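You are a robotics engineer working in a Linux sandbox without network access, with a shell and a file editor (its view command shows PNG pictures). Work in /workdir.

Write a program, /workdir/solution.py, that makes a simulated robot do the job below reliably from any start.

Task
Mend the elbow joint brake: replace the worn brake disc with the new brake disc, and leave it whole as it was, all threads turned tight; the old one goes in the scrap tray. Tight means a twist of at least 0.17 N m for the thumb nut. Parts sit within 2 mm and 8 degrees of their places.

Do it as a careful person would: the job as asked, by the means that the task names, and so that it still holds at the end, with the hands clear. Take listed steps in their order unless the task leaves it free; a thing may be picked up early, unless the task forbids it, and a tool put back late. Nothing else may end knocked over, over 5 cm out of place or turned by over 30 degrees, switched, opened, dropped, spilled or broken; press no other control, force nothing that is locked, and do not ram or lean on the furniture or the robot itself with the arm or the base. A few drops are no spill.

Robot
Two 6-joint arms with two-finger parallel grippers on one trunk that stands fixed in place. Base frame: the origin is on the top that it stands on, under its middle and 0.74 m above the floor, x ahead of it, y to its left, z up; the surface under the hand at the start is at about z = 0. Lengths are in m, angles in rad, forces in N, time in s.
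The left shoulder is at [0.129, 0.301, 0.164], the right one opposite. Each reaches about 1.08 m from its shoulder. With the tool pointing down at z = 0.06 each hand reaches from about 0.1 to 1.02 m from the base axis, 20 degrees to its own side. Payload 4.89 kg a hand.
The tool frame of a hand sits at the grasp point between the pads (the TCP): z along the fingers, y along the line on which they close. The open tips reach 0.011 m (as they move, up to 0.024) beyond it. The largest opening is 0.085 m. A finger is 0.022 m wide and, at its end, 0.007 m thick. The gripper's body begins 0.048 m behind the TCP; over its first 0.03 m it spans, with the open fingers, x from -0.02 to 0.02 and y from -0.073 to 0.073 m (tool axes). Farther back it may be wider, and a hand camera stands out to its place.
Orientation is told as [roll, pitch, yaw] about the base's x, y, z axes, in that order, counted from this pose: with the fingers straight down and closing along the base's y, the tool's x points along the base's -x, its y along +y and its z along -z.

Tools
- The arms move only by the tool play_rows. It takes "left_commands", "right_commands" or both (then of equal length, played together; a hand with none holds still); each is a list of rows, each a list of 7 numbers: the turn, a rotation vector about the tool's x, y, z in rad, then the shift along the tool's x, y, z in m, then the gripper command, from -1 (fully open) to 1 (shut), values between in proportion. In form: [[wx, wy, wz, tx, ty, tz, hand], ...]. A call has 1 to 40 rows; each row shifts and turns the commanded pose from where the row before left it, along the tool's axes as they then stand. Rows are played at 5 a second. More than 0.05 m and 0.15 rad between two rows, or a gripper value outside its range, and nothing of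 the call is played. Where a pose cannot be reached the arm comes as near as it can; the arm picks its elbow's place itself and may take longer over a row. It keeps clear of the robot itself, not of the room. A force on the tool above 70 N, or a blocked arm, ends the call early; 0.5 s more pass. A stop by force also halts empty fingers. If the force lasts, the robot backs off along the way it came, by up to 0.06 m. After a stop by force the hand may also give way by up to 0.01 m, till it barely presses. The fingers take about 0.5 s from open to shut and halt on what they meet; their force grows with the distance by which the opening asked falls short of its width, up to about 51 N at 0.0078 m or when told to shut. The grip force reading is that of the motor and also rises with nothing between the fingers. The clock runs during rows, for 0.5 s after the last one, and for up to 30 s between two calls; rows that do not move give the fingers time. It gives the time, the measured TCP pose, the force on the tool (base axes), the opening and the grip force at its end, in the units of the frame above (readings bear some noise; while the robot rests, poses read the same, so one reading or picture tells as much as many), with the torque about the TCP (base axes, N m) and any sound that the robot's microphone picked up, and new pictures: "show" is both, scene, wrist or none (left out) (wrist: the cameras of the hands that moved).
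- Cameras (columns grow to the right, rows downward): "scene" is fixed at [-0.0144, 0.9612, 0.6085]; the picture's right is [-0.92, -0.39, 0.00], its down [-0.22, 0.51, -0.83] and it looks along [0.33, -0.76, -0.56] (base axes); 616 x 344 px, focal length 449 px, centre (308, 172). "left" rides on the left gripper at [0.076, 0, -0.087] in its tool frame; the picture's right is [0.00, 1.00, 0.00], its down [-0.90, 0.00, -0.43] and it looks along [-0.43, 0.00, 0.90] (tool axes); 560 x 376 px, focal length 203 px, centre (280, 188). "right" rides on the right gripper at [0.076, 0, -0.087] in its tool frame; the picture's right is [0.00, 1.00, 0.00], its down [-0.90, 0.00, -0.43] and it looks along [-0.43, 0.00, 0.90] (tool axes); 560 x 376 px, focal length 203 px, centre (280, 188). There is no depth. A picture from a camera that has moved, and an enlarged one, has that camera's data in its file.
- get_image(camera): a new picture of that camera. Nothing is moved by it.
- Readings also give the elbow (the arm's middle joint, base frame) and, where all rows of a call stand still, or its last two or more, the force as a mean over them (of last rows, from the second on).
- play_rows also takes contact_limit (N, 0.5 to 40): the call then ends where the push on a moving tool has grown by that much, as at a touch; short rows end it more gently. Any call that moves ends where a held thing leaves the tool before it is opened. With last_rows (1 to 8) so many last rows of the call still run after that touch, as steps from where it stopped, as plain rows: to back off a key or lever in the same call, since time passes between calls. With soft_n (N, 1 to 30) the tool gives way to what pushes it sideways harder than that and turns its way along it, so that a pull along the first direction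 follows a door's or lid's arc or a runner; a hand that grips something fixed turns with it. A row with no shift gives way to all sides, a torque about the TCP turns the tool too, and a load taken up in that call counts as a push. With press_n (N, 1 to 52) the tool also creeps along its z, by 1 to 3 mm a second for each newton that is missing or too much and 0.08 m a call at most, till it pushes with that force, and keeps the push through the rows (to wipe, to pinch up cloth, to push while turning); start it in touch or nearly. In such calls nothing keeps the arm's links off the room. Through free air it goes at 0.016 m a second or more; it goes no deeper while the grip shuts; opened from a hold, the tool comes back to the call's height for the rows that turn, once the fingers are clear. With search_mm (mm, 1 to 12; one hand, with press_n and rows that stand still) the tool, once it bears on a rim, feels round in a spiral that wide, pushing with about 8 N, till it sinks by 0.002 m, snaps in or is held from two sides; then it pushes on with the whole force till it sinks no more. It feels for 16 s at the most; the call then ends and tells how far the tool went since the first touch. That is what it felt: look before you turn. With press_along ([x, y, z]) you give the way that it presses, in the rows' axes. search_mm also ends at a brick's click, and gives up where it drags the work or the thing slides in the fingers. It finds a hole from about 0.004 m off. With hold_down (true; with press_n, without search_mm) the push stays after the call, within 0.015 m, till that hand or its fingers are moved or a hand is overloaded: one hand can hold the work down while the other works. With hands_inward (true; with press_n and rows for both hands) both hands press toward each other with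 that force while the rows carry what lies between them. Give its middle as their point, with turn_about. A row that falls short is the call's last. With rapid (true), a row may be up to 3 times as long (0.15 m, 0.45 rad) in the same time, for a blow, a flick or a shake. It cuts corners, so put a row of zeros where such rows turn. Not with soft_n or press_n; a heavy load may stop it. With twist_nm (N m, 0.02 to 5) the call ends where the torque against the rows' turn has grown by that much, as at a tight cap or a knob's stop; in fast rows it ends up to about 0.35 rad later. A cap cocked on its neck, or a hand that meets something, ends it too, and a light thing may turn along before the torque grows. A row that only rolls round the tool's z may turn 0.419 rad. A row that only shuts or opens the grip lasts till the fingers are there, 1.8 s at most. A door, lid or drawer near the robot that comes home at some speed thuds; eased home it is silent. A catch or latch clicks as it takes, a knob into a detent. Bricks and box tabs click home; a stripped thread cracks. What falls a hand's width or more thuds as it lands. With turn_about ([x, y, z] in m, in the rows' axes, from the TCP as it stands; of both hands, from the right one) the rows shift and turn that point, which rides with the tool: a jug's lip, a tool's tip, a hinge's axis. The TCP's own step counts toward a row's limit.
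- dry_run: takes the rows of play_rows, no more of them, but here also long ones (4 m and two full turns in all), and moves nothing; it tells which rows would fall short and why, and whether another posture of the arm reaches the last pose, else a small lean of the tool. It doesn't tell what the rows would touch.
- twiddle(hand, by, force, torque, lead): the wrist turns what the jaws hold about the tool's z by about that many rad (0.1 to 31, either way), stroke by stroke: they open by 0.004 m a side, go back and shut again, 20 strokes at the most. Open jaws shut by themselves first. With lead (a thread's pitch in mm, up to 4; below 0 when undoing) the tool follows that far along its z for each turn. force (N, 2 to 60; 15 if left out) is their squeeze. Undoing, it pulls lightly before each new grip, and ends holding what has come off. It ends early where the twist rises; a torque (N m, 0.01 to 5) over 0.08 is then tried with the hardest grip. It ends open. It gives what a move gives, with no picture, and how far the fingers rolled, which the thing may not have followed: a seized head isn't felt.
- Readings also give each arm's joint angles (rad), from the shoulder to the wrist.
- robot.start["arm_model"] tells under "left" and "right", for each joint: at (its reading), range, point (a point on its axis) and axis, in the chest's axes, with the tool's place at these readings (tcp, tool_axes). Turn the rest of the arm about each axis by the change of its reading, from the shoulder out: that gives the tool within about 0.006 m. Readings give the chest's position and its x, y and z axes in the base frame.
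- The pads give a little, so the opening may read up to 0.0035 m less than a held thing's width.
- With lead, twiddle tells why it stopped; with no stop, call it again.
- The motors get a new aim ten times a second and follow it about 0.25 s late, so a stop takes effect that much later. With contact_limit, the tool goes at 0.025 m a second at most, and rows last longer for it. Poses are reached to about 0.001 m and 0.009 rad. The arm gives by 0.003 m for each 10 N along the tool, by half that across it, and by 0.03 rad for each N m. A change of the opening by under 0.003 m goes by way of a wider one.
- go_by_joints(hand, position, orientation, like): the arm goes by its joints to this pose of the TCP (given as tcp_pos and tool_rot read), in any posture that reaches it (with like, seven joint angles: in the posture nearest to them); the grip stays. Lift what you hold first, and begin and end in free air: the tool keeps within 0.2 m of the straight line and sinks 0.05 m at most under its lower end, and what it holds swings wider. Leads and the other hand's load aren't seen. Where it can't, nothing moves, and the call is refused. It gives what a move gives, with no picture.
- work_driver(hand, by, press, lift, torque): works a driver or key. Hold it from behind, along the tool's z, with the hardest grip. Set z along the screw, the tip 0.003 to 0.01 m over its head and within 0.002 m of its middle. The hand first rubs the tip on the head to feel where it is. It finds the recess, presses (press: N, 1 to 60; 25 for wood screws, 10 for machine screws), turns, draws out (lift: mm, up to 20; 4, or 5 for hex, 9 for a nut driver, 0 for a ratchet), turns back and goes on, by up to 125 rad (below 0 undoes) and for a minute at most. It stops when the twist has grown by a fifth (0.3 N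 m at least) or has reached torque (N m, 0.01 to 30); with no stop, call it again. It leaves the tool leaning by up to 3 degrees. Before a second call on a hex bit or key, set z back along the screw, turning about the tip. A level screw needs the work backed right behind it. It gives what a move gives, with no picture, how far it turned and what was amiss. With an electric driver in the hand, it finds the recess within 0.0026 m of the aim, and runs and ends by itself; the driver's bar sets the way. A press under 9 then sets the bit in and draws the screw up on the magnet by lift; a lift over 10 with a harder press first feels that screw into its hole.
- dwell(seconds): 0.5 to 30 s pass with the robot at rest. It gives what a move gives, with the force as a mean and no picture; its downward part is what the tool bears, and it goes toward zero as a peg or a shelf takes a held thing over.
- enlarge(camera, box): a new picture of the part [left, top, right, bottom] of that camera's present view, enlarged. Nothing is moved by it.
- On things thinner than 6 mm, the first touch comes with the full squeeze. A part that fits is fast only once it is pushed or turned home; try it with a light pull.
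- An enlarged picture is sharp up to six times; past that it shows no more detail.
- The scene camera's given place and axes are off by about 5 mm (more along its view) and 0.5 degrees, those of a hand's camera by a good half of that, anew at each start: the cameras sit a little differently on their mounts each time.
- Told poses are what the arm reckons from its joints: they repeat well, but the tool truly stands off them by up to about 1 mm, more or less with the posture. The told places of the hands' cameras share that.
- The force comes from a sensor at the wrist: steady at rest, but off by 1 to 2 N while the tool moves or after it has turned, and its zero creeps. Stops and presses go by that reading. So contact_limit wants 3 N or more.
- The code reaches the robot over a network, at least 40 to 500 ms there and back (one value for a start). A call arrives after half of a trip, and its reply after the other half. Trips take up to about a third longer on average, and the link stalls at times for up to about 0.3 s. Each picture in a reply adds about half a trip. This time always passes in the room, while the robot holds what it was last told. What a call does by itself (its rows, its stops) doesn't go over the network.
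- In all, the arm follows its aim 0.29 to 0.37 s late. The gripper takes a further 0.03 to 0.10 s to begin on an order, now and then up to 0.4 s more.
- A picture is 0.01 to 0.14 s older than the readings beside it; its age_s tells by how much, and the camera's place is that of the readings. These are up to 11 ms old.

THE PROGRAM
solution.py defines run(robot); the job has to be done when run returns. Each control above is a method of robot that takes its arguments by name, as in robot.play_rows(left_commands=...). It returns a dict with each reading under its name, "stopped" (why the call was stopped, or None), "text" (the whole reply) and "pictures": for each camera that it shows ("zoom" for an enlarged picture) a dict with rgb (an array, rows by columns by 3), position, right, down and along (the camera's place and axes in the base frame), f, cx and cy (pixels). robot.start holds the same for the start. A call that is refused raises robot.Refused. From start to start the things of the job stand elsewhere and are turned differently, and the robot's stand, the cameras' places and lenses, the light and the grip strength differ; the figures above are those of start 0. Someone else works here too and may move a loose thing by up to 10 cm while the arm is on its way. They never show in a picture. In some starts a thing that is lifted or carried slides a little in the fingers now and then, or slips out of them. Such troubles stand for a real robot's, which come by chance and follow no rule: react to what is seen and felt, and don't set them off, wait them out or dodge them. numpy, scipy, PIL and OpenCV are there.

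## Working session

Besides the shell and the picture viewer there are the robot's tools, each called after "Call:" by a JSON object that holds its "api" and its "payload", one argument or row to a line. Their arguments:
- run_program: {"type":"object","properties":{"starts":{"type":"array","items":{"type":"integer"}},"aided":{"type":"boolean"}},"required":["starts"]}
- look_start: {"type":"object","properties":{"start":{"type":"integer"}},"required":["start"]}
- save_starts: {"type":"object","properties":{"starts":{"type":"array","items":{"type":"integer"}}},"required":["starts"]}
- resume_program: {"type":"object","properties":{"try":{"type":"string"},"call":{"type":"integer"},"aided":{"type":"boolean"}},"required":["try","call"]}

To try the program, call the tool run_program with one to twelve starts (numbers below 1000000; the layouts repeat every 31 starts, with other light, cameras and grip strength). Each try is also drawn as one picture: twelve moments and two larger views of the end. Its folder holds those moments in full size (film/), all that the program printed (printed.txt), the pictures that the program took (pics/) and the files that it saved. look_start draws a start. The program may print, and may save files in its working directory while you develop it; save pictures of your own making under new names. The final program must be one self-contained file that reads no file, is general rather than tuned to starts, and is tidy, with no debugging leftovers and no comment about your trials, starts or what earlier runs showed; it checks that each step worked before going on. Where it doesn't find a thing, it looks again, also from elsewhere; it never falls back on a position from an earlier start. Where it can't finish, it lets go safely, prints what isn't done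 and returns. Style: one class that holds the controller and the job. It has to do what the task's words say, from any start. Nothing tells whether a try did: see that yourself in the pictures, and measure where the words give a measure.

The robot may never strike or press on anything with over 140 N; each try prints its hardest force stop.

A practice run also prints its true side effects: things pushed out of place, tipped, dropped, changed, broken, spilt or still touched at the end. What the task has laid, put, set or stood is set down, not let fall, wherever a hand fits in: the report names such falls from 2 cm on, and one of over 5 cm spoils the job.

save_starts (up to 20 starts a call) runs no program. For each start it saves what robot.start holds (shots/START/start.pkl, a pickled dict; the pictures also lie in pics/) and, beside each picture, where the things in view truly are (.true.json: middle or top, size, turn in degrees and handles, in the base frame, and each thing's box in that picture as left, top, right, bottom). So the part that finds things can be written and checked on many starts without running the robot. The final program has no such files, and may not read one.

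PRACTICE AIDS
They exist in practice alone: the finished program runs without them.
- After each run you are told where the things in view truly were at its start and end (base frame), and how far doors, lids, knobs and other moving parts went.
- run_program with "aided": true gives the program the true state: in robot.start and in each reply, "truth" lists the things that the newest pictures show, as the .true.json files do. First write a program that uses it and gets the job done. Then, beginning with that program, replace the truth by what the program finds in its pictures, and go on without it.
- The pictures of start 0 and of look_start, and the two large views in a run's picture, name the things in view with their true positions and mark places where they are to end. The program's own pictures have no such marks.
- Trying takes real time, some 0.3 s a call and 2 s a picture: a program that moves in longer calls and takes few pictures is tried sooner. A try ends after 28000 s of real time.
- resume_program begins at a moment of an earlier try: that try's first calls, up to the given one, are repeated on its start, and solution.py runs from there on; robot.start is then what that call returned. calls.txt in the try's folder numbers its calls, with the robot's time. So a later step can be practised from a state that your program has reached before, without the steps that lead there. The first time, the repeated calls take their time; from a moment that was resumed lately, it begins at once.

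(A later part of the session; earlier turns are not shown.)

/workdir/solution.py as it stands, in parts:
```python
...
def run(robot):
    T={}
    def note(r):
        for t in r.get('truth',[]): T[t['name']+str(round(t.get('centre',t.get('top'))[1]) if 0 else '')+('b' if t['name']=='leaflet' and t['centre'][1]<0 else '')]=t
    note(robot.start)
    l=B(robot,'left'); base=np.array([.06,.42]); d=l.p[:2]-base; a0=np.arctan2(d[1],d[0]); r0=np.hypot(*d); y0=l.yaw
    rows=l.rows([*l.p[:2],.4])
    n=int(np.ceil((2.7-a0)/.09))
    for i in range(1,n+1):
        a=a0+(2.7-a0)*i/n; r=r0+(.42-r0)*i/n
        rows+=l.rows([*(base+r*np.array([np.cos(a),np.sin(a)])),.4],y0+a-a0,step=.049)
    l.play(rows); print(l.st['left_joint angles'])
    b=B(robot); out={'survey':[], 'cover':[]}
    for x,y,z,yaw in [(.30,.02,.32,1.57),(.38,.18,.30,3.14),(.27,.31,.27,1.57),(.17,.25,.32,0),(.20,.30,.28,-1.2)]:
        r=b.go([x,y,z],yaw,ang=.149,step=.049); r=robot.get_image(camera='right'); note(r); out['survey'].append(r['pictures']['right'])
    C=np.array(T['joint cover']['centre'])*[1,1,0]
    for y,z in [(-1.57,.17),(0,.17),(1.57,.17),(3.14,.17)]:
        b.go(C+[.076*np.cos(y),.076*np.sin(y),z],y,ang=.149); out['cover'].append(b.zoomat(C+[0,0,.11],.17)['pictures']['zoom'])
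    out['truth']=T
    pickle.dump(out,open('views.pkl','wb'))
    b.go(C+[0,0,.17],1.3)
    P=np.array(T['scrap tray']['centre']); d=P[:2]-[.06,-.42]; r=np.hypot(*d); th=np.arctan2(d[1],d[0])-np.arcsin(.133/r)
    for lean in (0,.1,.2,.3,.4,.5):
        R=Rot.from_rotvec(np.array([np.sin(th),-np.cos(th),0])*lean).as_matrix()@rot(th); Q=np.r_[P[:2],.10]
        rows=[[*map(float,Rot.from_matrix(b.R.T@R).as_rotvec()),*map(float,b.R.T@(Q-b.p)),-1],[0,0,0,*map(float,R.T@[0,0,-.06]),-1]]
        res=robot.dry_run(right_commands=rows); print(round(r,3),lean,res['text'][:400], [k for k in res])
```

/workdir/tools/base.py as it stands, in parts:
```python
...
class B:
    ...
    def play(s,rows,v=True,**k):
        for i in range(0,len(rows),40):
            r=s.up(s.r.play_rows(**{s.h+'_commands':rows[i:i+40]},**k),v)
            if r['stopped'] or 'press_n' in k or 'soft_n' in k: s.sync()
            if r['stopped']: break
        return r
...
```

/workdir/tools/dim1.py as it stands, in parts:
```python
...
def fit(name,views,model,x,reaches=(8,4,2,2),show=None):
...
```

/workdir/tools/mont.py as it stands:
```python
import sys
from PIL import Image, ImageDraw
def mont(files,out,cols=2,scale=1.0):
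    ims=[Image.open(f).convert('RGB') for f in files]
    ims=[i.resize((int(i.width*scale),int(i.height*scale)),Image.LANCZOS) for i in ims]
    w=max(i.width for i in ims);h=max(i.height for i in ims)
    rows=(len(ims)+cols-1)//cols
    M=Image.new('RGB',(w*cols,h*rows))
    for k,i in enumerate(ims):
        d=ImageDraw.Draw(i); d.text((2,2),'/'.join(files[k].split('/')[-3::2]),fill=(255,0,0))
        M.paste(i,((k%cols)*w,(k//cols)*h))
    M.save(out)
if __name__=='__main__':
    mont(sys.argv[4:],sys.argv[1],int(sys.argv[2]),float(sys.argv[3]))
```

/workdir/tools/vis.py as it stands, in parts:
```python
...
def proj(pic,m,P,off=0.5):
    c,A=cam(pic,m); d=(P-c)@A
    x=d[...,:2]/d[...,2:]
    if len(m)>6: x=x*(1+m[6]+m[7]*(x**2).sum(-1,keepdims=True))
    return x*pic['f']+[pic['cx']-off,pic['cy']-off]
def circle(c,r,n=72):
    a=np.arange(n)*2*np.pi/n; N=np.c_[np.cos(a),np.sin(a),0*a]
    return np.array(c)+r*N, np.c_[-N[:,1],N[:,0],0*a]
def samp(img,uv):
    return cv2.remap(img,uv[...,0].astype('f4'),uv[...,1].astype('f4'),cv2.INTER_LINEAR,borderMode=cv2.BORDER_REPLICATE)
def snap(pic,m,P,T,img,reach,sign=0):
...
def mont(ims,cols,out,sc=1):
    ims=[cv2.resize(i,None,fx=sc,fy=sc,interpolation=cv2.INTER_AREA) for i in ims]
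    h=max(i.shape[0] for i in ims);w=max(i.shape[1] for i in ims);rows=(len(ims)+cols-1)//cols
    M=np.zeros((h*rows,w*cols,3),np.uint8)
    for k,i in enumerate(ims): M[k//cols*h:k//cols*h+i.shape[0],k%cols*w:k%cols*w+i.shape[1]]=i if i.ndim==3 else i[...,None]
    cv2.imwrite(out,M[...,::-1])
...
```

View /workdir/v/a.png

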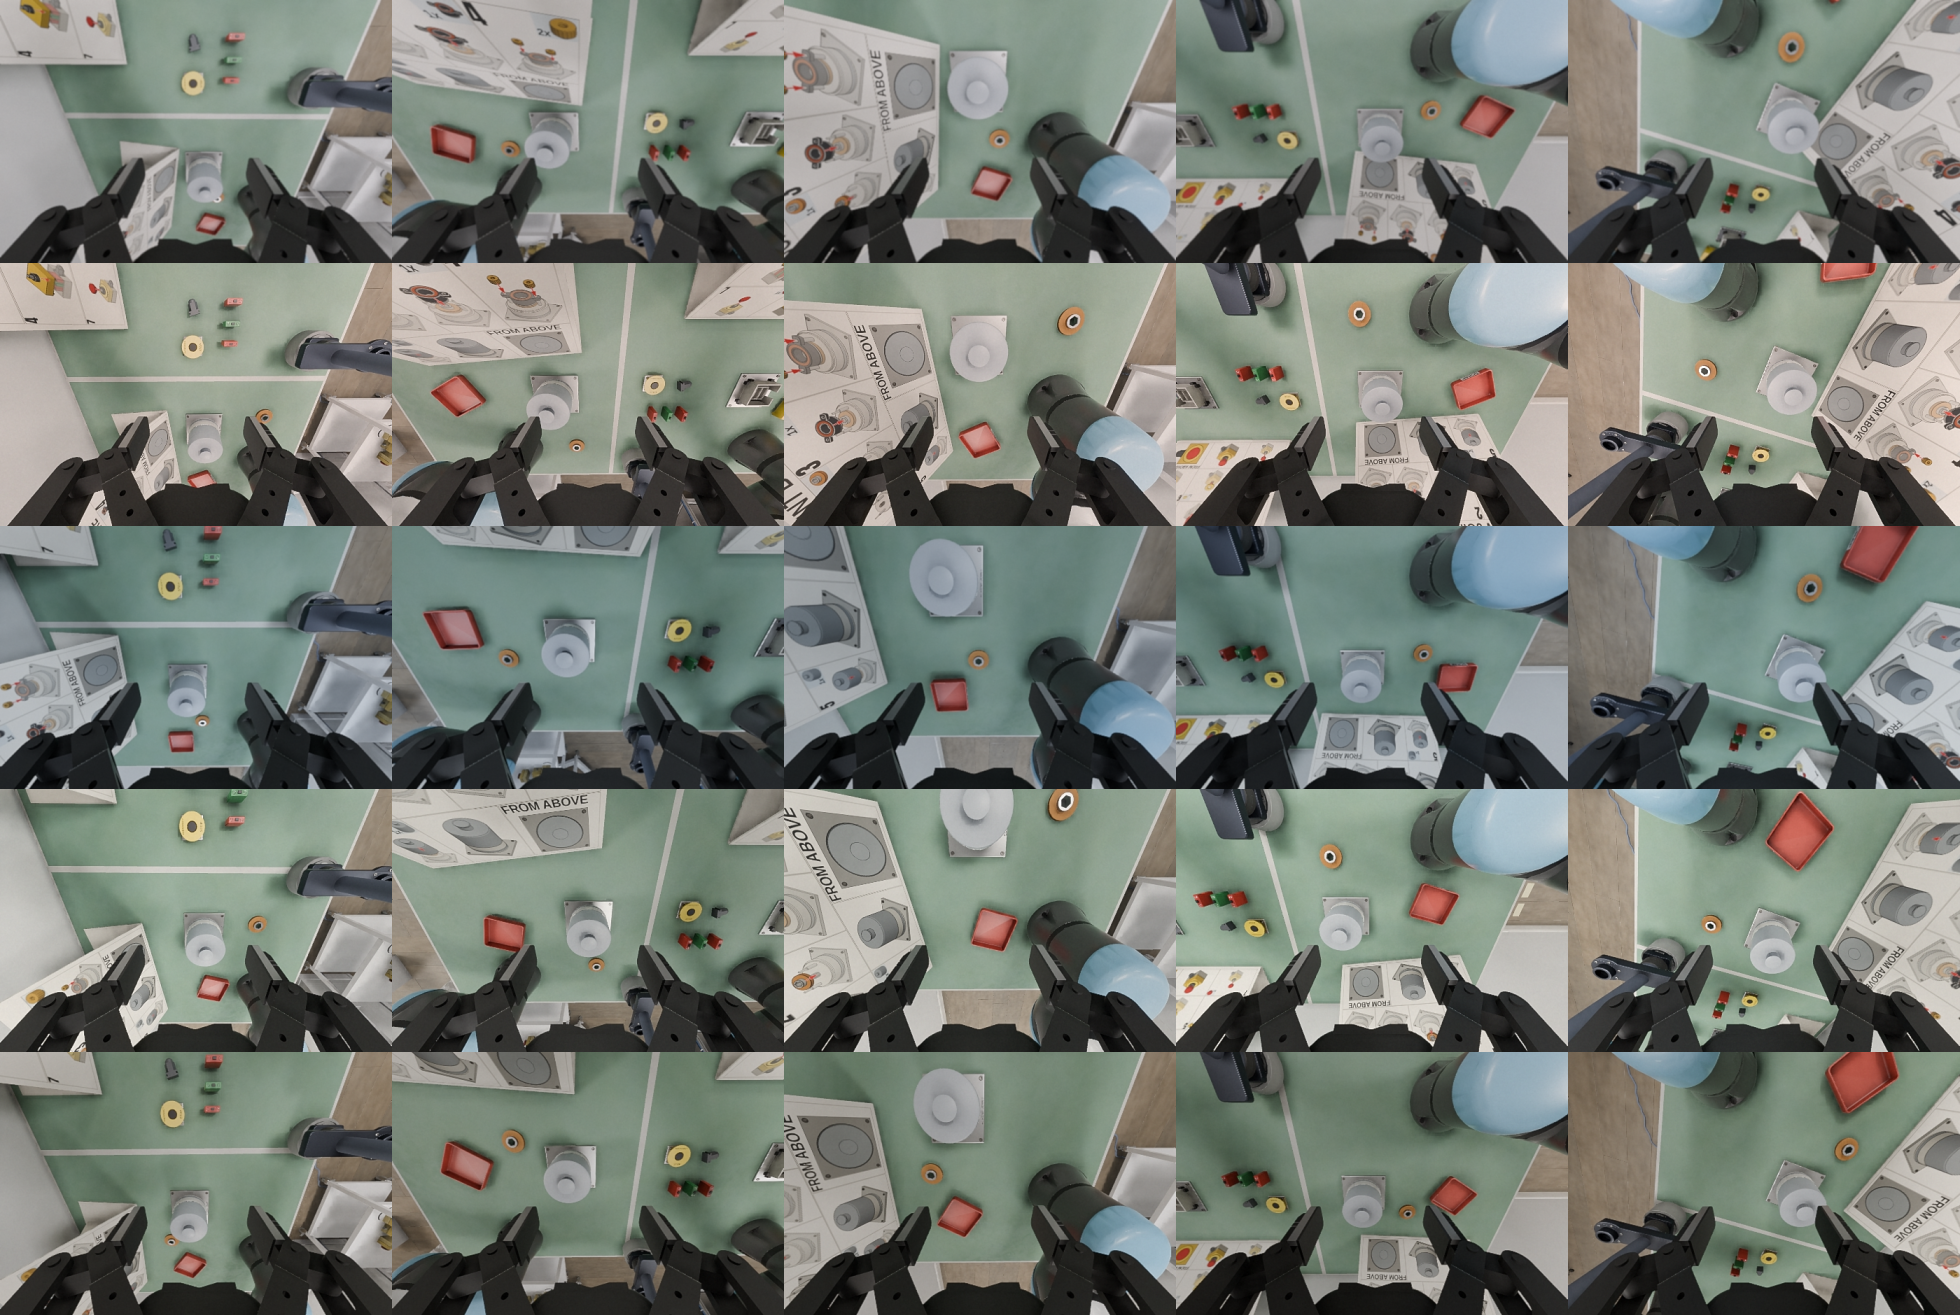

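View /workdir/v/b.png

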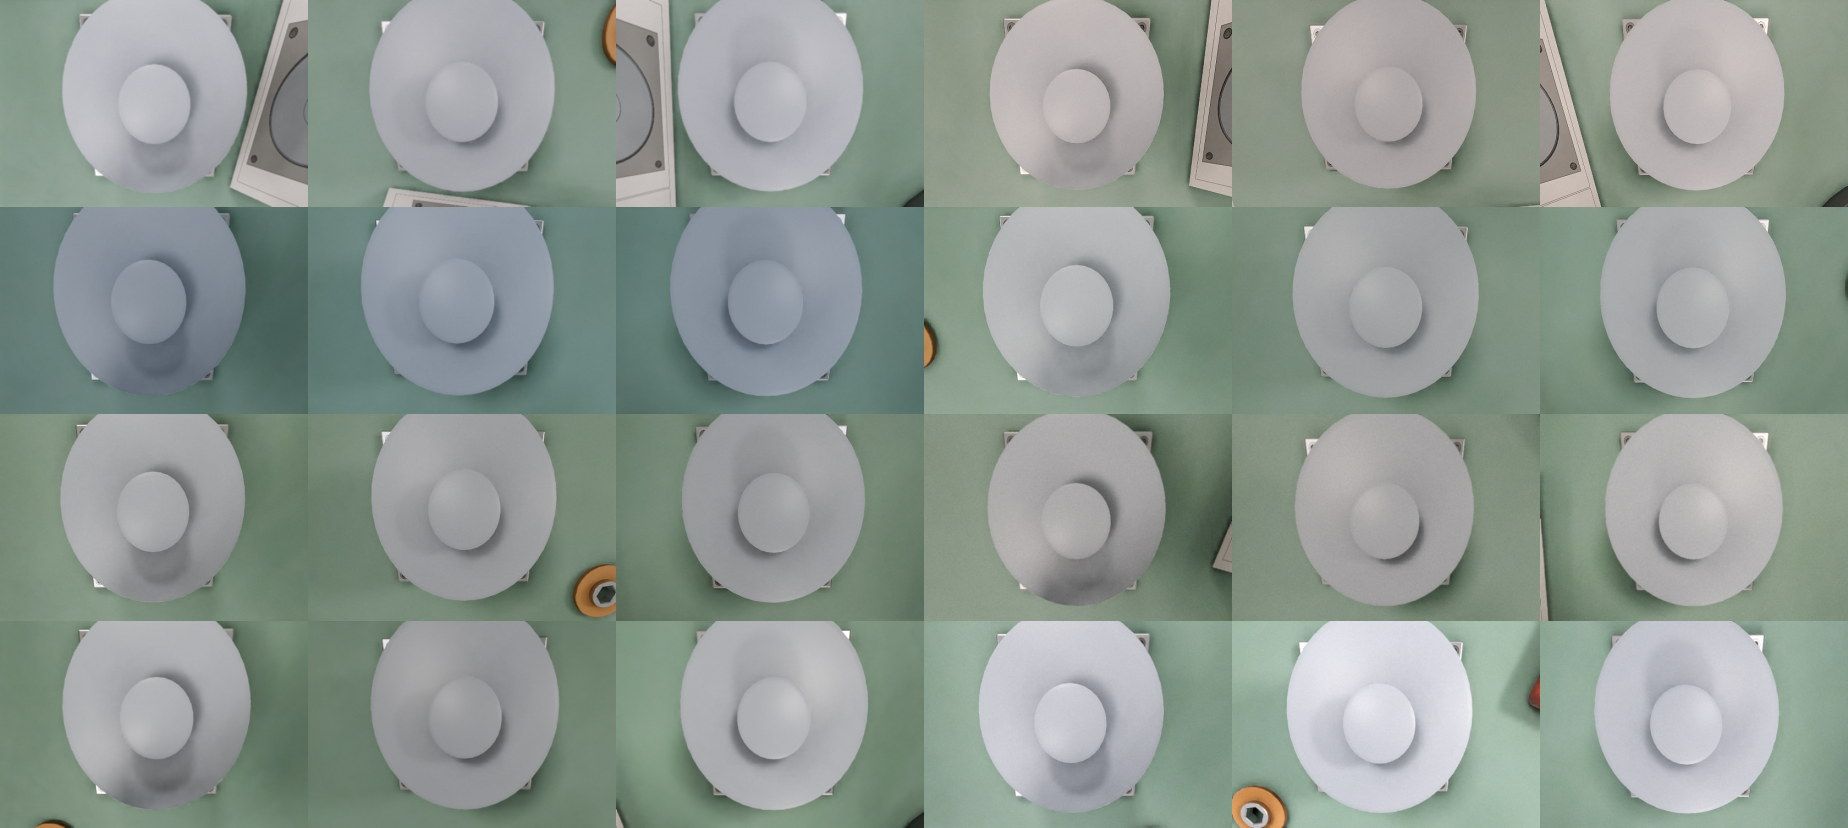

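```bash
cd /workdir && cat > tools/col.py <<'E'
import sys; sys.path.insert(0,'tools')
from vis import *
S=[17,8,13,5,3,12,2,19]
m0=np.zeros(6)
def L(p): return np.log(cv2.GaussianBlur(p['rgb'].astype('f4'),(0,0),.7)+8)
def matc(p):
    l=L(p).reshape(-1,3); g=l[:,1]-(l[:,0]+l[:,2])/2
    return np.median(l[(g>.08)&(l[:,1]>4)],0)
def feat(p,P,mat,m=m0):
    uv=proj(p,m,P); ok=(uv>0).all(1)&(uv<[559,375]).all(1)
    l=samp(L(p),uv[None])[0][ok]-mat
    return np.c_[l[:,0]-l[:,1],l[:,2]-l[:,1],l.mean(1)]
def st(n,f): print('  ',n,np.round(np.percentile(f,[10,50,90],axis=0).T,2).tolist())
for s in S:
    V=pickle.load(open(f'runs/014_start{s}/views.pkl','rb')); T=V['truth']
    ms=[matc(p) for p in V['survey']]; print(s,np.round(np.exp(ms)-8).astype(int).tolist())
    p=V['survey'][3]; mat=ms[3]
    st('disc',feat(p,circle(T['new brake disc']['centre'],.021)[0],mat))
    st('tray',np.concatenate([feat(V['survey'][i],np.concatenate([circle(T['scrap tray']['centre'],r)[0] for r in(.01,.025,.04)]),ms[i]) for i in (1,2,3)]))
    st('cover',np.concatenate([feat(V['survey'][i],circle([*T['joint cover']['centre'][:2],.104],.035)[0],ms[i]) for i in range(4)]))
    st('yellow',feat(p,circle(T['legend plate']['centre'],.021)[0],mat))
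    l=L(p).reshape(-1,3)-mat; f=np.c_[l[:,0]-l[:,1],l[:,2]-l[:,1],l.mean(1)]; st('mat',f[(f[:,0]+f[:,1]<.2)&(f[:,2]>-.9)&(abs(f[:,0]-f[:,1])<.25)])
    ims=[cv2.GaussianBlur(p['rgb'].astype('f4'),(0,0),1) for p in V['cover']]
    views=V['cover']+V['survey'][1:4]
    gs=[(lambda l:l[...,1]-(l[...,0]+l[...,2])/2)(L(p)) for p in views]
    x=np.r_[np.zeros(6),T['joint cover']['centre'][:2],.104,.0525]
    for reach in (20,10,4,3):
        obs=[snap(p,x[:6],*circle(x[6:9],x[9]),im,reach*p['f']/500,0) for p,im in zip(views,gs)]
        def res(x): return np.concatenate([((proj(p,x[:6],circle(x[6:9],x[9])[0])-q)*n).sum(1)[ok&(b>.02)] for p,(q,n,b,ok) in zip(views,obs)]+[x[:3]/.003,x[3:6]/.005])
        x=least_squares(res,x,loss='cauchy',f_scale=reach/6,x_scale=.001).x
    print('   fit',np.round(x*1000,1),np.median(abs(res(x))).round(2))
m=np.load('v/m0.npy')
V=pickle.load(open('runs/012_start0/views.pkl','rb')); V.update(pickle.load(open('runs/013_start0/views.pkl','rb')))
for k,c,r in (('nut',[.3315,.1306,.0145],.008),('magnet',[.15,.249,.024],.0215),('magnet',[.15,.249,.024],.027),('new',[.2274,.371,.0075],.022),('new',[.2274,.371,.016],.012),('worn',[.2733,.275,.0575],.022),('ring',[.2733,.275,.082],.0215),('ring',[.2733,.311,.097],.008)):
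    for p in V[k][:10:(3 if k=='ring' else 1)]: st(k+str(r),feat(p,circle(c,r)[0],matc(V['nut'][1]),m))
E
python3 tools/col.py
```

```text
17 [[134, 152, 139], [123, 141, 128], [131, 149, 137], [121, 139, 125], [128, 147, 133]]
   disc [[0.3, 0.43, 0.46], [-0.36, -0.3, -0.06], [-0.18, -0.09, 0.06]]
   tray [[0.37, 0.5, 0.72], [0.02, 0.06, 0.07], [-0.28, 0.03, 0.13]]
   cover [[0.11, 0.12, 0.12], [0.11, 0.12, 0.13], [0.15, 0.22, 0.25]]
   yellow [[0.23, 0.23, 0.24], [-0.31, -0.27, -0.23], [0.15, 0.19, 0.22]]
   mat [[-0.03, 0.0, 0.04], [-0.02, 0.01, 0.08], [-0.26, 0.01, 0.15]]
   fit [-0.000e+00  1.700e+00  1.000e-01  1.110e+01  1.800e+00 -2.300e+00
  2.729e+02  2.752e+02  1.030e+02  5.350e+01] 0.26
8 [[143, 153, 135], [136, 147, 129], [144, 155, 137], [144, 156, 138], [148, 161, 142]]
   disc [[0.39, 0.4, 0.42], [-0.31, -0.27, -0.26], [-0.16, -0.09, -0.06]]
   tray [[0.35, 0.53, 0.75], [-0.01, 0.04, 0.07], [-0.24, 0.02, 0.13]]
   cover [[0.1, 0.1, 0.11], [0.11, 0.11, 0.12], [0.16, 0.24, 0.28]]
   yellow [[0.17, 0.19, 0.21], [-0.23, -0.16, -0.14], [0.14, 0.22, 0.26]]
   mat [[-0.03, 0.01, 0.08], [-0.02, 0.01, 0.15], [-0.21, 0.03, 0.28]]
   fit [-1.000e-01 -8.300e+00  1.430e+01  7.600e+00 -1.800e+00  7.000e-01
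  2.717e+02  2.762e+02  7.880e+01  5.280e+01] 0.26
13 [[112, 139, 132], [108, 134, 128], [103, 129, 124], [105, 132, 125], [113, 142, 135]]
   disc [[0.37, 0.5, 0.52], [-0.42, -0.38, -0.11], [-0.26, -0.16, -0.01]]
   tray [[0.44, 0.72, 0.89], [0.0, 0.04, 0.08], [-0.28, -0.08, 0.16]]
   cover [[0.14, 0.14, 0.15], [0.1, 0.11, 0.12], [0.21, 0.26, 0.32]]
   yellow [[0.28, 0.29, 0.29], [-0.6, -0.52, -0.47], [-0.02, 0.07, 0.14]]
   mat [[-0.04, 0.0, 0.03], [-0.02, 0.0, 0.05], [-0.28, 0.01, 0.1]]
   fit [2.000e+00 3.900e+00 2.000e-01 4.900e+00 2.200e+00 2.200e+00 3.235e+02
 2.256e+02 1.079e+02 5.310e+01] 0.24
5 [[142, 162, 143], [126, 144, 128], [137, 156, 139], [140, 162, 142], [137, 158, 140]]
   disc [[0.38, 0.45, 0.46], [-0.35, -0.34, -0.19], [-0.15, -0.13, -0.02]]
   tray [[0.46, 0.69, 0.84], [-0.02, 0.01, 0.06], [-0.37, -0.1, 0.04]]
   cover [[0.11, 0.12, 0.12], [0.11, 0.12, 0.13], [0.23, 0.25, 0.28]]
   yellow [[0.24, 0.25, 0.26], [-0.55, -0.48, -0.42], [-0.09, -0.01, 0.06]]
   mat [[-0.03, 0.0, 0.03], [-0.02, 0.01, 0.16], [-0.27, 0.01, 0.14]]
   fit [ 1.000e-01  1.500e+00  3.000e-01  4.600e+00  5.200e+00 -5.000e-01
  2.736e+02  1.748e+02  1.044e+02  5.260e+01] 0.19
3 [[118, 136, 118], [116, 133, 116], [113, 132, 114], [106, 124, 107], [117, 136, 117]]
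   disc [[0.34, 0.5, 0.52], [-0.47, -0.43, -0.1], [-0.35, -0.23, 0.01]]
   tray [[0.42, 0.64, 0.86], [-0.02, 0.04, 0.08], [-0.29, -0.02, 0.15]]
   cover [[0.12, 0.13, 0.14], [0.14, 0.15, 0.15], [0.23, 0.27, 0.32]]
   yellow [[0.26, 0.26, 0.27], [-0.49, -0.43, -0.39], [0.1, 0.13, 0.17]]
   mat [[-0.03, 0.0, 0.03], [-0.02, 0.0, 0.03], [-0.27, 0.0, 0.12]]
   fit [-1.200e+00  3.200e+00 -1.000e-01  8.300e+00  3.200e+00  6.700e+00
  3.224e+02  2.247e+02  1.035e+02  5.280e+01] 0.22
12 [[136, 150, 132], [124, 137, 121], [143, 158, 139], [139, 154, 135], [132, 148, 128]]
   disc [[0.27, 0.36, 0.39], [-0.23, -0.18, -0.04], [-0.03, 0.02, 0.1]]
   tray [[0.53, 0.7, 0.82], [-0.05, -0.01, 0.05], [-0.36, -0.17, -0.03]]
   cover [[0.1, 0.1, 0.11], [0.11, 0.12, 0.12], [0.16, 0.22, 0.26]]
   yellow [[0.22, 0.22, 0.23], [-0.38, -0.37, -0.34], [0.04, 0.07, 0.1]]
   mat [[-0.04, 0.0, 0.09], [-0.03, 0.01, 0.16], [-0.32, 0.01, 0.23]]
   fit [ 5.000e-01 -1.500e+00  3.000e-01  7.900e+00  3.700e+00  7.200e+00
  3.234e+02  2.248e+02  9.580e+01  5.330e+01] 0.24
2 [[117, 134, 117], [120, 139, 120], [119, 139, 121], [113, 133, 114], [113, 133, 114]]
   disc [[0.47, 0.5, 0.51], [-0.39, -0.37, -0.32], [-0.18, -0.08, -0.03]]
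   tray [[0.49, 0.62, 0.85], [-0.0, 0.05, 0.08], [-0.19, 0.05, 0.18]]
   cover [[0.13, 0.14, 0.14], [0.14, 0.15, 0.16], [0.19, 0.28, 0.31]]
   yellow [[0.27, 0.28, 0.28], [-0.43, -0.4, -0.35], [0.2, 0.23, 0.28]]
   mat [[-0.03, 0.01, 0.03], [-0.02, 0.0, 0.03], [-0.32, -0.0, 0.12]]
   fit [ -1.1   4.2  -0.5   9.   -4.7   4.9 273.2 276.  107.   53. ] 0.23
19 [[154, 176, 159], [159, 182, 165], [167, 192, 175], [148, 170, 154], [142, 164, 148]]
   disc [[0.14, 0.39, 0.48], [-0.38, -0.3, 0.09], [-0.61, -0.27, -0.01]]
   tray [[0.45, 0.64, 0.83], [-0.01, 0.03, 0.06], [-0.29, -0.01, 0.12]]
   cover [[0.12, 0.13, 0.13], [0.12, 0.13, 0.13], [0.2, 0.27, 0.32]]
   yellow [[0.25, 0.26, 0.3], [-0.55, -0.43, -0.37], [-0.65, -0.1, 0.15]]
   mat [[-0.03, 0.0, 0.03], [-0.02, 0.0, 0.07], [-0.23, 0.01, 0.13]]
   fit [2.900e+00 7.000e-01 1.000e-01 7.500e+00 7.000e+00 1.170e+01 3.239e+02
 2.256e+02 1.031e+02 5.310e+01] 0.21
   nut0.008 [[0.15, 0.17, 0.2], [-0.08, -0.03, -0.0], [0.26, 0.31, 0.35]]
   nut0.008 [[0.28, 0.29, 0.31], [-0.58, -0.49, -0.4], [-0.19, -0.11, -0.02]]
   nut0.008 [[0.28, 0.29, 0.29], [-0.52, -0.5, -0.48], [-0.13, -0.12, -0.11]]
   magnet0.0215 [[0.57, 0.59, 0.61], [-0.24, -0.22, -0.2], [-0.22, -0.19, -0.16]]
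   magnet0.0215 [[0.51, 0.59, 0.65], [-0.3, -0.21, -0.12], [-0.4, -0.31, -0.21]]
   magnet0.0215 [[0.36, 0.46, 0.52], [-0.13, -0.06, -0.0], [-0.18, -0.09, -0.01]]
   magnet0.027 [[0.06, 0.07, 0.08], [0.16, 0.17, 0.17], [-0.74, -0.7, -0.62]]
   magnet0.027 [[0.06, 0.08, 0.09], [0.16, 0.17, 0.18], [-1.04, -0.8, -0.49]]
   magnet0.027 [[0.07, 0.08, 0.09], [0.15, 0.16, 0.18], [-0.56, -0.39, -0.1]]
   new0.022 [[0.37, 0.38, 0.39], [-0.31, -0.29, -0.27], [-0.22, -0.17, -0.13]]
   new0.022 [[0.37, 0.37, 0.39], [-0.31, -0.29, -0.27], [-0.13, -0.1, -0.08]]
   new0.022 [[0.37, 0.38, 0.39], [-0.32, -0.29, -0.27], [-0.2, -0.15, -0.11]]
   new0.012 [[0.09, 0.09, 0.1], [0.09, 0.09, 0.1], [0.11, 0.19, 0.29]]
   new0.012 [[0.09, 0.1, 0.1], [0.09, 0.09, 0.1], [0.01, 0.07, 0.15]]
   new0.012 [[0.09, 0.1, 0.1], [0.08, 0.09, 0.09], [-0.03, -0.01, 0.02]]
   worn0.022 [[0.13, 0.14, 0.15], [0.02, 0.04, 0.05], [-0.97, -0.64, -0.56]]
   worn0.022 [[0.12, 0.14, 0.15], [0.02, 0.05, 0.06], [-1.16, -0.98, -0.54]]
   worn0.022 [[0.12, 0.13, 0.14], [0.03, 0.04, 0.06], [-0.78, -0.7, -0.64]]
   worn0.022 [[0.11, 0.12, 0.14], [0.05, 0.06, 0.08], [-0.71, -0.43, -0.26]]
   ring0.0215 [[0.52, 0.56, 0.59], [-0.22, -0.2, -0.18], [-0.3, -0.22, -0.13]]
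   ring0.0215 [[0.25, 0.38, 0.4], [-0.04, -0.02, 0.04], [-0.03, 0.04, 0.15]]
   ring0.0215 [[0.54, 0.56, 0.64], [-0.35, -0.21, -0.18], [-0.45, -0.24, -0.19]]
   ring0.0215 [[0.26, 0.28, 0.34], [-0.0, 0.03, 0.04], [0.06, 0.15, 0.2]]
   ring0.008 [[0.26, 0.27, 0.29], [-0.51, -0.37, -0.34], [-0.21, -0.07, -0.04]]
   ring0.008 [[0.2, 0.21, 0.23], [-0.18, -0.14, -0.11], [0.12, 0.16, 0.19]]
   ring0.008 [[0.28, 0.28, 0.29], [-0.45, -0.44, -0.42], [-0.17, -0.15, -0.14]]
   ring0.008 [[0.13, 0.14, 0.14], [0.02, 0.02, 0.03], [0.4, 0.42, 0.44]]
```

```bash
cd /workdir && python3 tools/mont.py v/a.png 3 1.0 $(ls runs/014_start17/film/* | sed -n '1p;5p;12p') $(ls runs/014_start5/film/* | sed -n '1p;5p;12p'); ls runs/014_start17/film
```

```text
00_0s.png
01_7s.png
02_7s.png
03_13s.png
04_20s.png
05_20s.png
06_25s.png
07_25s.png
08_31s.png
09_38s.png
10_38s.png
11_40s.png
```

View /workdir/v/a.png

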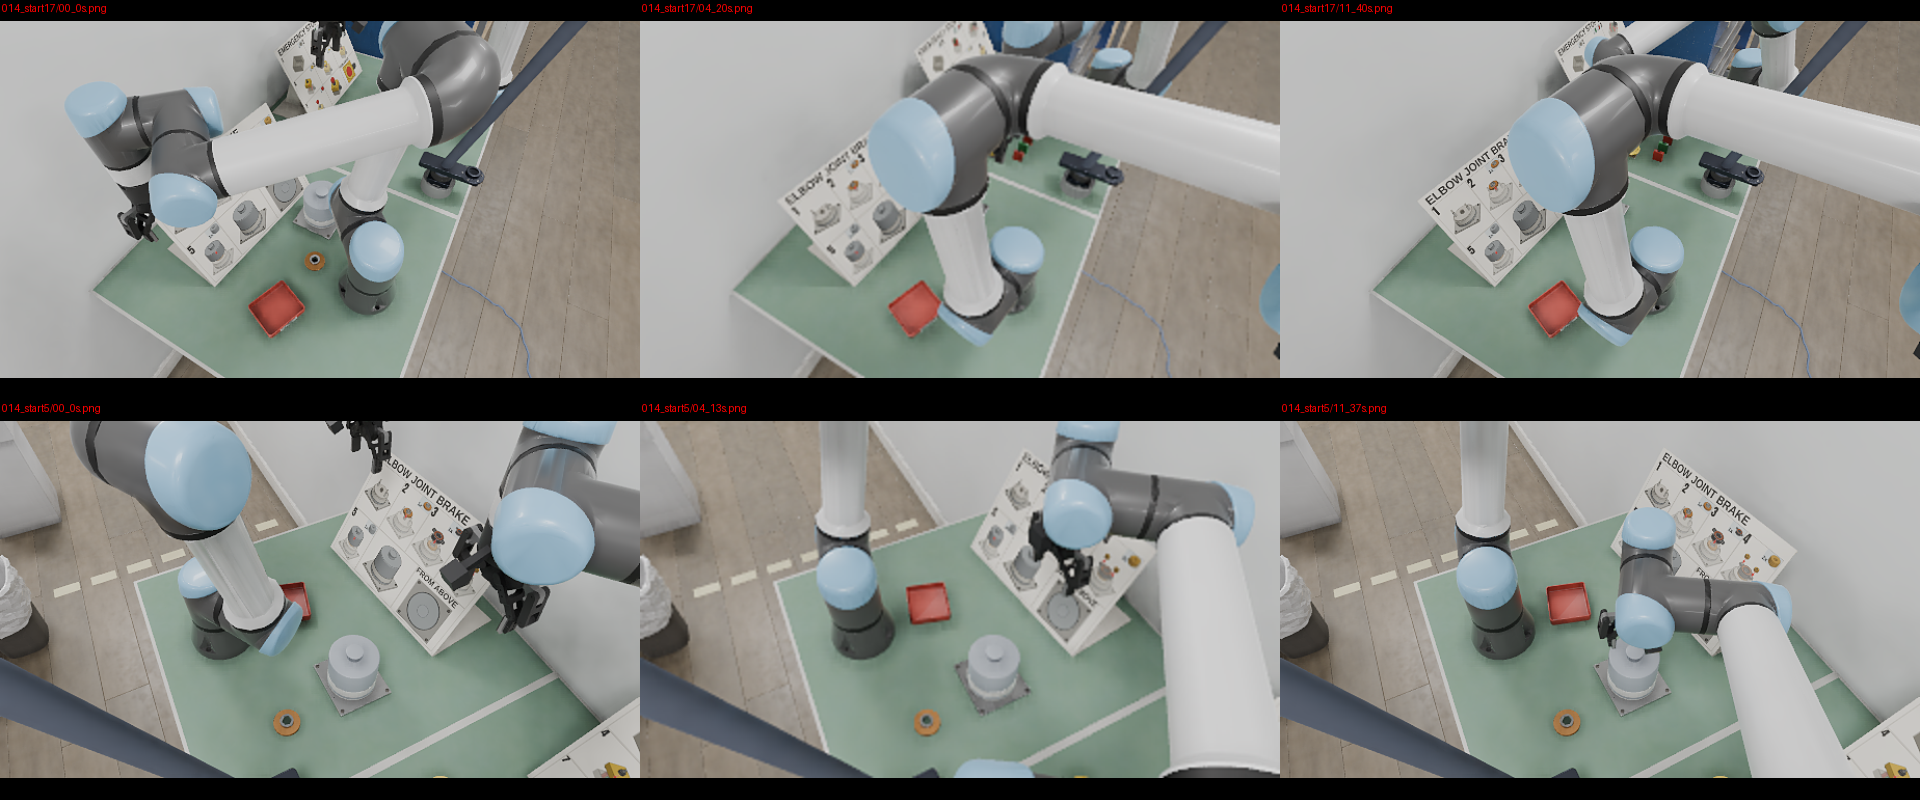

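```bash
cd /workdir && cat runs/*/printed.txt | grep -o "\['.*\]" | sed -E 's/[0-9]+\.?[0-9]*/N/g' | sort | uniq -c | sort -rn | cut -c1-420 | head -30; python3 - <<'E'
import pickle,numpy as np
st=pickle.load(open('shots/3/start.pkl','rb'))
print([k for k in st]); print(st['pictures'].keys()); print({k:v for k,v in st['pictures']['left'].items() if k!='rgb'})
print({k:(v if k!='axis' else '') for k,v in st['arm_model']['right'].items()})
E
cat >> tools/dim1.py <<'E'
def seg(a,b,n=6):
    a,b=np.array(a,float),np.array(b,float); t=(b-a)/np.linalg.norm(b-a); return np.linspace(a,b,n),np.tile(t,(n,1))
def ears(x):
    L=[circle([s*.036,0,0],x[3],16) for s in (1,-1)]+[seg([s*.032,t*x[5],0],[s*.042,t*x[5],0]) for s in(1,-1) for t in (1,-1)]+[seg([s*x[6],-.005,0],[s*x[6],.005,0]) for s in(1,-1)]
    R=Rot.from_euler('z',x[4]).as_matrix()
    return np.concatenate([l[0] for l in L])@R.T+x[:3],np.concatenate([l[1] for l in L])@R.T
S=[]
x=fit('mag ring',V['magnet'],C,[.15,.249,.024,.025],(8,4,2,2))
fit('ears',V['magnet'],ears,[*x[:3],.0035,np.pi/2,.0085,.0455],(4,2,2),show=S)
fit('hub',V['new'],C,[.2274,.3709,.0163,.0137],(2,2),show=S)
fit('worn rim',V['worn'],C,[.2733,.275,.056,.028],(6,3,2),show=S)
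fit('worn hex',V['worn'],H,[.2733,.275,.066,.0185,np.radians(-93)],(3,2,2))
mont(S,5,'v/a.png',.7)
E
python3 tools/dim1.py | tail -5
```

```text
     28 ['stopped', 'text', 'right hand would fall short', 'truth', 'pictures']
     20 ['stopped', 'text', 'every row is in reach', 'truth', 'pictures']
      8 ['left hand out of reach, approached as far as the arm can: row N (row N: joint N at its end (N is at the shoulder); short by N m and N rad)']
      3 ['the right tool went since the first touch: [-N, -N, N]', 'stopped in row N (right hand): it sank and bears again, or is held from two sides; the commanded pose is now the measured one']
      3 ['right_joint angles: [N, N, N, N, N, N, -N]', 'right_elbow: [N, -N, N]', 'chest position: [-N, -N, N]', 'chest axes: [[N, N, N], [N, N, N], [N, N, N]]', 'fingers rolled: -N', 'strokes: N']
      2 ['the right tool went since the first touch: [-N, N, N]', 'stopped in row N (right hand): it sank and bears again, or is held from two sides; the commanded pose is now the measured one']
      2 ['the right tool went since the first touch: [-N, N, -N]']
      2 ['the right tool went since the first touch: [-N, -N, -N]', 'stopped in row N (right hand): it sank and bears again, or is held from two sides; the commanded pose is now the measured one']
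      2 ['stopped in row N (right hand): the held thing left the tool; the commanded pose is now the measured one']
      1 ['the right tool went since the first touch: [-N, N, -N]', 'stopped in row N (right hand): it sank and bears again, or is held from two sides; the commanded pose is now the measured one']
      1 ['taken']
      1 ['stopped in row N (right hand): the torque grew by the amount asked; the commanded pose is now the measured one']
      1 ['fingers rolled: N', 'strokes: N', 'stopped: the twist at the wrist rose to the torque asked for']
      1 ['chest position: [-N, -N, N]', 'chest axes: [[N, N, N], [N, N, N], [N, N, N]]', 'fingers rolled: -N', 'strokes: N']
      1 ['chest axes: [[N, N, N], [N, N, N], [N, N, N]]', 'fingers rolled: -N', 'strokes: N', 'stopped: it has come off its thread and is still held']
['stopped', 'text', 'time_s', 'left_tcp_pos', 'left_tool_rot', 'left_force', 'left_torque', 'left_grip_width', 'left_grip_force', 'left_joint angles', 'left_elbow', 'right_tcp_pos', 'right_tool_rot', 'right_force', 'right_torque', 'right_grip_width', 'right_grip_force', 'right_joint angles', 'right_elbow', 'chest position', 'chest axes', 'pictures', 'arm_model']
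dict_keys(['scene', 'right', 'left'])
{'position': array([0.3171, 0.5739, 0.3687]), 'right': array([-5.e-03,  1.e+00, -5.e-04]), 'down': array([0.9017, 0.0048, 0.4324]), 'along': array([ 0.4324,  0.0017, -0.9017]), 'f': 203.2, 'cx': 280.0, 'cy': 188.0, 'age_s': 0.04}
{'at': [0.66968, 0.07802, 0.0, 1.43536, 1.51372, 1.57045, 0.66864], 'range': [[-2.96706, 2.96706], [-1.65806, 1.95477], [0.0, 0.0], [0.03491, 2.86234], [-1.15192, 4.76475], [-2.96706, 2.96706], [-3.05433, 3.05433]], 'point': [[0.06, -0.42, 0.0], [-0.0257, -0.3118, 0.0], [-0.0257, -0.3118, 0.0], [0.0816, -0.394, 0.4237], [0.3884, -0.151, 0.4463], [0.3096, -0.0515, 0.4463], [0.388, 0.0107, 0.3463]], 'axis': '', 'slides': [False, False, False, False, False, False, False], 'tcp': [0.388, 0.0108, 0.2043], 'tool_axes': [[-1.0, -0.0011, 0.0], [-0.0011, 1.0, 0.0006], [0.0, 0.0006, -1.0]]}
mag ring [149.86 249.36  23.67  25.03] mad 0.29
ears [ 149.87  249.31   23.01    3.81 1571.9     8.97   45.96] mad 0.44
hub [227.69 370.96  15.89  13.75] mad 0.53
worn rim [273.3  274.95  56.91  27.92] mad 0.49
worn hex [  273.29   274.94    65.74    18.45 -1619.07] mad 0.33
```

```bash
mkdir -p /workdir/src && cd /workdir && cat > src/main.py <<'E'
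"""Mend the elbow joint brake: swap the worn disc for the new one and close the joint again.

A pose is six numbers in the base frame: x, y, z, the lean as a rotation vector about x and y,
and the yaw. A part's pose is that of the middle of its foot. A hand's pose is that of its TCP,
without lean when the fingers point straight down. Lengths are in m, angles in rad.
"""
from types import SimpleNamespace

import cv2
import numpy as np
from scipy.optimize import least_squares
from scipy.spatial.transform import Rotation


class BrakeRepair:
    """The controller of the two arms, their eyes, and the steps of the job."""

    class Mishap(Exception):
        """A step went wrong; it may be tried again."""

    X, Y, Z, LEAN_X, LEAN_Y, YAW = np.eye(6)
    TOOL_SIGNS = np.array([-1.0, 1.0, -1.0])    # upright hand axes to tool axes
    WRIST_OFFSET = 0.133                        # of the tool from the plane of its arm
    ROLL_RANGE = 2.9                            # of the wrist, to either side
    REACH = (0.21, 0.87)                        # from an arm's base, with the tool upright
    WIDE_OPEN = 0.085
    TRAVEL_HEIGHT = 0.16
    STUD_RADIUS = 0.036                         # from the joint's axis
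    THREAD_PITCH = 0.001
    TIGHT = 0.32                                # N m, with a margin over the 0.17 asked for
    CELL, LAYER = 0.005, 0.02                   # of the map of the bench
    BENCH = (np.arange(-0.05, 0.75, CELL), np.arange(-0.3, 0.8, CELL))
    VIEWPOINTS = ((0.30, 0.02, 0.32, 0, 0, 1.57), (0.38, 0.18, 0.30, 0, 0, 3.14),
                  (0.27, 0.31, 0.27, 0, 0, 1.57), (0.17, 0.25, 0.32, 0, 0, 0.0),
                  (0.20, 0.30, 0.28, 0, 0, -1.2))
    MORE_VIEWPOINTS = ((0.42, 0.10, 0.36, 0, 0, 0.6), (0.24, 0.12, 0.36, 0, 0, 2.8),
                       (0.36, 0.26, 0.30, 0, 0, 2.2))

    def __init__(self, robot):
        self.robot = robot
        self.readings = dict(robot.start)
        self.arms = {}
        for self.hand in ('left', 'right'):
            self.arms[self.hand] = self.describe_arm()
        self.held = None
        self.map = None
        self.joint = None
        self.describe_parts()

    # ---------------------------------------------------------------- what things look like

    def describe_arm(self):
        """Where the present arm stands, and how its camera sits on the hand."""
        start = self.robot.start
        picture, tool = start['pictures'][self.hand], self.tool()
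        to_hand = self.frame(tool).inv()
        return SimpleNamespace(
            base=np.add(start['chest position'], start['arm_model'][self.hand]['point'][0])[:2],
            side=1 if self.hand == 'left' else -1, opening=self.WIDE_OPEN, picture=picture,
            camera={'position': to_hand.apply(picture['position'] - tool[:3]),
                    **{axis: to_hand.apply(picture[axis]) for axis in ('right', 'down', 'along')}},
            camera_error=np.zeros(6), mat=None)

    def describe_parts(self):
        """Sizes, grips, colour rings (tone, radii, height) and visible edges of the parts."""
        def part(name, **features):
            return SimpleNamespace(**{'name': name, 'pose': None, 'mounted': True, 'period': 0,
                                      'in_hand': None, **features})

        def nut(name, side):
            return part(name, side=side, seat=0.0823, height=0.0145, radius=0.0115, grip=0.027,
                        width=0.0228, opening=0.038,
                        rings=(('brass', 0.004, 0.010, 0.0145), ('cool', 0.018, 0.024, 0.007)),
                        edges=np.hstack([self.circle(0.011, 0.0145, 48),
                                         self.circle(0.00413, 0.0145, 24)]))

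        def disc(name, tone, around, mounted):
            return part(name, mounted=mounted, seat=0.0497, height=0.016, radius=0.028,
                        grip=0.034, width=0.0281, opening=0.046, period=np.pi / 3,
                        rings=((tone, 0.017, 0.026, 0.007), ('cool', 0.0, 0.012, 0.016),
                               (around, 0.032, 0.040, 0.004)),
                        edges=np.hstack([self.circle(0.0279, 0.0072, 48),
                                         self.circle(0.0138, 0.016, 24),
                                         self.hexagon(0.01845, 0.016), self.hexagon(0.0164, 0.015)]))

        self.cover = part('cover', seat=0.044, height=0.078, radius=0.0525, grip=0.087,
                          width=0.0355, opening=0.06,
                          rings=(('grey', 0.0, 0.046, 0.06), ('mat', 0.058, 0.068, 0.06)),
                          edges=np.hstack([self.circle(0.0528, 0.060, 96),
                                           self.circle(0.018, 0.078, 24)]))
        coil = np.hstack([self.circle(0.02505, 0.0238, 48), self.circle(0.01786, 0.0238, 36)])
        ears = np.hstack([self.circle(0.0038, 0.0232, 16, self.STUD_RADIUS),
                          self.line((0.032, 0.009), (0.042, 0.009), 0.0232),
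                          self.line((0.032, -0.009), (0.042, -0.009), 0.0232),
                          self.line((0.046, -0.005), (0.046, 0.005), 0.0232)])
        self.magnet = part('magnet', seat=0.0582, height=0.024, radius=0.047, grip=0.027,
                           width=0.0576, opening=0.078, period=np.pi,
                           rings=(('warm', 0.019, 0.024, 0.024), ('cool', 0.0, 0.015, 0.024),
                                  ('cool', 0.027, 0.032, 0.024)),
                           edges=np.hstack([coil, ears, ears * (-1, -1, 1)]))
        self.nuts = (nut('first thumb nut', 1), nut('second thumb nut', -1))
        self.worn_disc = disc('worn disc', 'dark', 'light', True)
        self.new_disc = disc('new disc', 'warm', 'cool', False)
        rim = np.hstack([self.line((-0.045, 0.05), (0.045, 0.05), 0.022, 16),
                         self.line((0.055, -0.04), (0.055, 0.04), 0.022, 16)])
        self.tray = part('scrap tray', mounted=False, height=0.022, radius=0.07, period=np.pi,
                         rings=(('red', 0.0, 0.05, 0.012), ('cool', 0.08, 0.09, 0.012)),
                         edges=np.hstack([rim, rim * (-1, -1, 1)]))
        self.shaft = part('shaft', radius=0.02, height=0.065, period=np.pi / 3,
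                          edges=np.hstack([self.hexagon(0.013, 0.0645), self.hexagon(0.016, 0.0626)]))
        on_stud = self.nuts[0].edges + (self.STUD_RADIUS, 0, self.nuts[0].seat)
        self.brake = part('brake', radius=0.055, height=0.09, period=np.pi,
                          edges=np.hstack([coil + (0, 0, self.magnet.seat), on_stud,
                                           on_stud * (-1, -1, 1)]))
        self.parts = (self.cover, *self.nuts, self.magnet, self.worn_disc, self.new_disc)

    @staticmethod
    def circle(radius, height, count, x=0.0):
        """Edges are points, each paired with one a little farther along."""
        angles = np.linspace(0, 2 * np.pi, count, endpoint=False) + [[0], [0.01]]
        return np.stack([x + radius * np.cos(angles), radius * np.sin(angles),
                         np.full_like(angles, height)], axis=-1)

    @staticmethod
    def line(start, end, height, count=6):
        points = np.linspace((*start, height), (*end, height), count)
        return np.stack([points, points + 0.01 * (points[1] - points[0])])

    @classmethod
    def hexagon(cls, across_flats, height):
        flat = cls.line((across_flats / 2, -0.22 * across_flats),
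                        (across_flats / 2, 0.22 * across_flats), height)
        return np.hstack([flat @ Rotation.from_euler('z', k * np.pi / 3).as_matrix()
                          for k in range(6)])

    # ---------------------------------------------------------------- geometry

    @staticmethod
    def wrap(angle, period=2 * np.pi):
        return (angle + period / 2) % period - period / 2

    @staticmethod
    def frame(pose):
        return (Rotation.from_rotvec(pose[..., 3:] * (1, 1, 0))
                * Rotation.from_rotvec(pose[..., 3:] * (0, 0, 1)))

    @staticmethod
    def pose_of(position, frame):
        _, _, z, w = frame.as_quat()
        yaw = 2 * np.arctan2(z * np.copysign(1, w), abs(w))
        lean = (frame * Rotation.from_euler('z', -yaw)).as_rotvec()
        return np.array([*position, *lean[:2], yaw])

    def compose(self, outer, inner):
        frame = self.frame(outer)
        return self.pose_of(outer[:3] + frame.apply(inner[:3]), frame * self.frame(inner))

    def invert(self, pose):
        frame = self.frame(pose).inv()
        return self.pose_of(-frame.apply(pose[:3]), frame)

    @staticmethod
    def at_height(pose, height):
        return np.array([*pose[:2], height, *pose[3:]])

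    @staticmethod
    def apart(one, other):
        return np.linalg.norm(one[..., :2] - other[..., :2], axis=-1)

    def polar(self, pose):
        """Distance and bearing from the arm's base, and the yaw at mid-range of the wrist."""
        x, y = np.moveaxis(pose[..., :2] - self.arm.base, -1, 0)
        distance, bearing = np.hypot(x, y), np.arctan2(y, x)
        offset = np.arcsin(np.minimum(self.WRIST_OFFSET / np.maximum(distance, 1e-6), 1))
        return distance, bearing, bearing + self.arm.side * offset

    def roll(self, pose):
        return self.wrap(pose[..., 5] - self.polar(pose)[2])

    def rolled(self, pose, roll, height):
        """The upright hand pose over a place, with the wrist so far from mid-range."""
        return np.array([*pose[:2], height, 0, 0, self.polar(pose)[2] + roll])

    def around_base(self, distance, bearing, height):
        place = self.arm.base + distance * np.array([np.cos(bearing), np.sin(bearing)])
        return self.rolled(place, 0, height)

    def in_reach(self, pose, hand):
        return self.REACH[0] <= self.apart(pose, self.arms[hand].base) <= self.REACH[1]

    # ---------------------------------------------------------------- controller

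    @property
    def arm(self):
        return self.arms[self.hand]

    def reading(self, name):
        return np.array(self.readings[f'{self.hand}_{name}'])

    def tool(self):
        return self.pose_of(self.reading('tcp_pos'),
                            Rotation.from_euler('xyz', self.reading('tool_rot')))

    def call(self, control, **arguments):
        reply = getattr(self.robot, control)(**arguments)
        self.readings.update(reply)
        return reply

    def commands(self, rows):
        grip = 1 - 2 * self.arm.opening / self.WIDE_OPEN
        return {f'{self.hand}_commands': [[*map(float, row), float(grip)] for row in rows]}

    def play(self, rows, **options):
        """Play rows; tell whether the touch or twist given in the options ended them."""
        for first in range(0, len(rows), 40):
            reply = self.call('play_rows', **self.commands(rows[first:first + 40]), **options)
            stop = reply['stopped'] or ''
            if self.held and ('left the tool' in stop
                              or self.reading('grip_width') < self.held.width - 0.005):
                part, self.held = self.held, None
                part.pose = self.rolled(self.tool(), 0, 0)
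                raise self.Mishap(f'the {part.name} slipped out of the fingers')
            if stop and ('contact_limit' in options or 'twist_nm' in options):
                return True
            if stop or 'out of reach' in reply['text']:
                raise self.Mishap(f'the {self.hand} arm fell short of its pose: {stop}')
        return False

    def path(self, waypoints, pace=0.045, turn=0.145):
        """Rows from the measured pose through the waypoints, in arcs round the arm's base."""
        rows, start = [], self.tool()
        for goal in waypoints:
            ends = [(*self.polar(pose)[:2], *pose[2:5], self.roll(pose)) for pose in (start, goal)]
            for count in range(1, 200):
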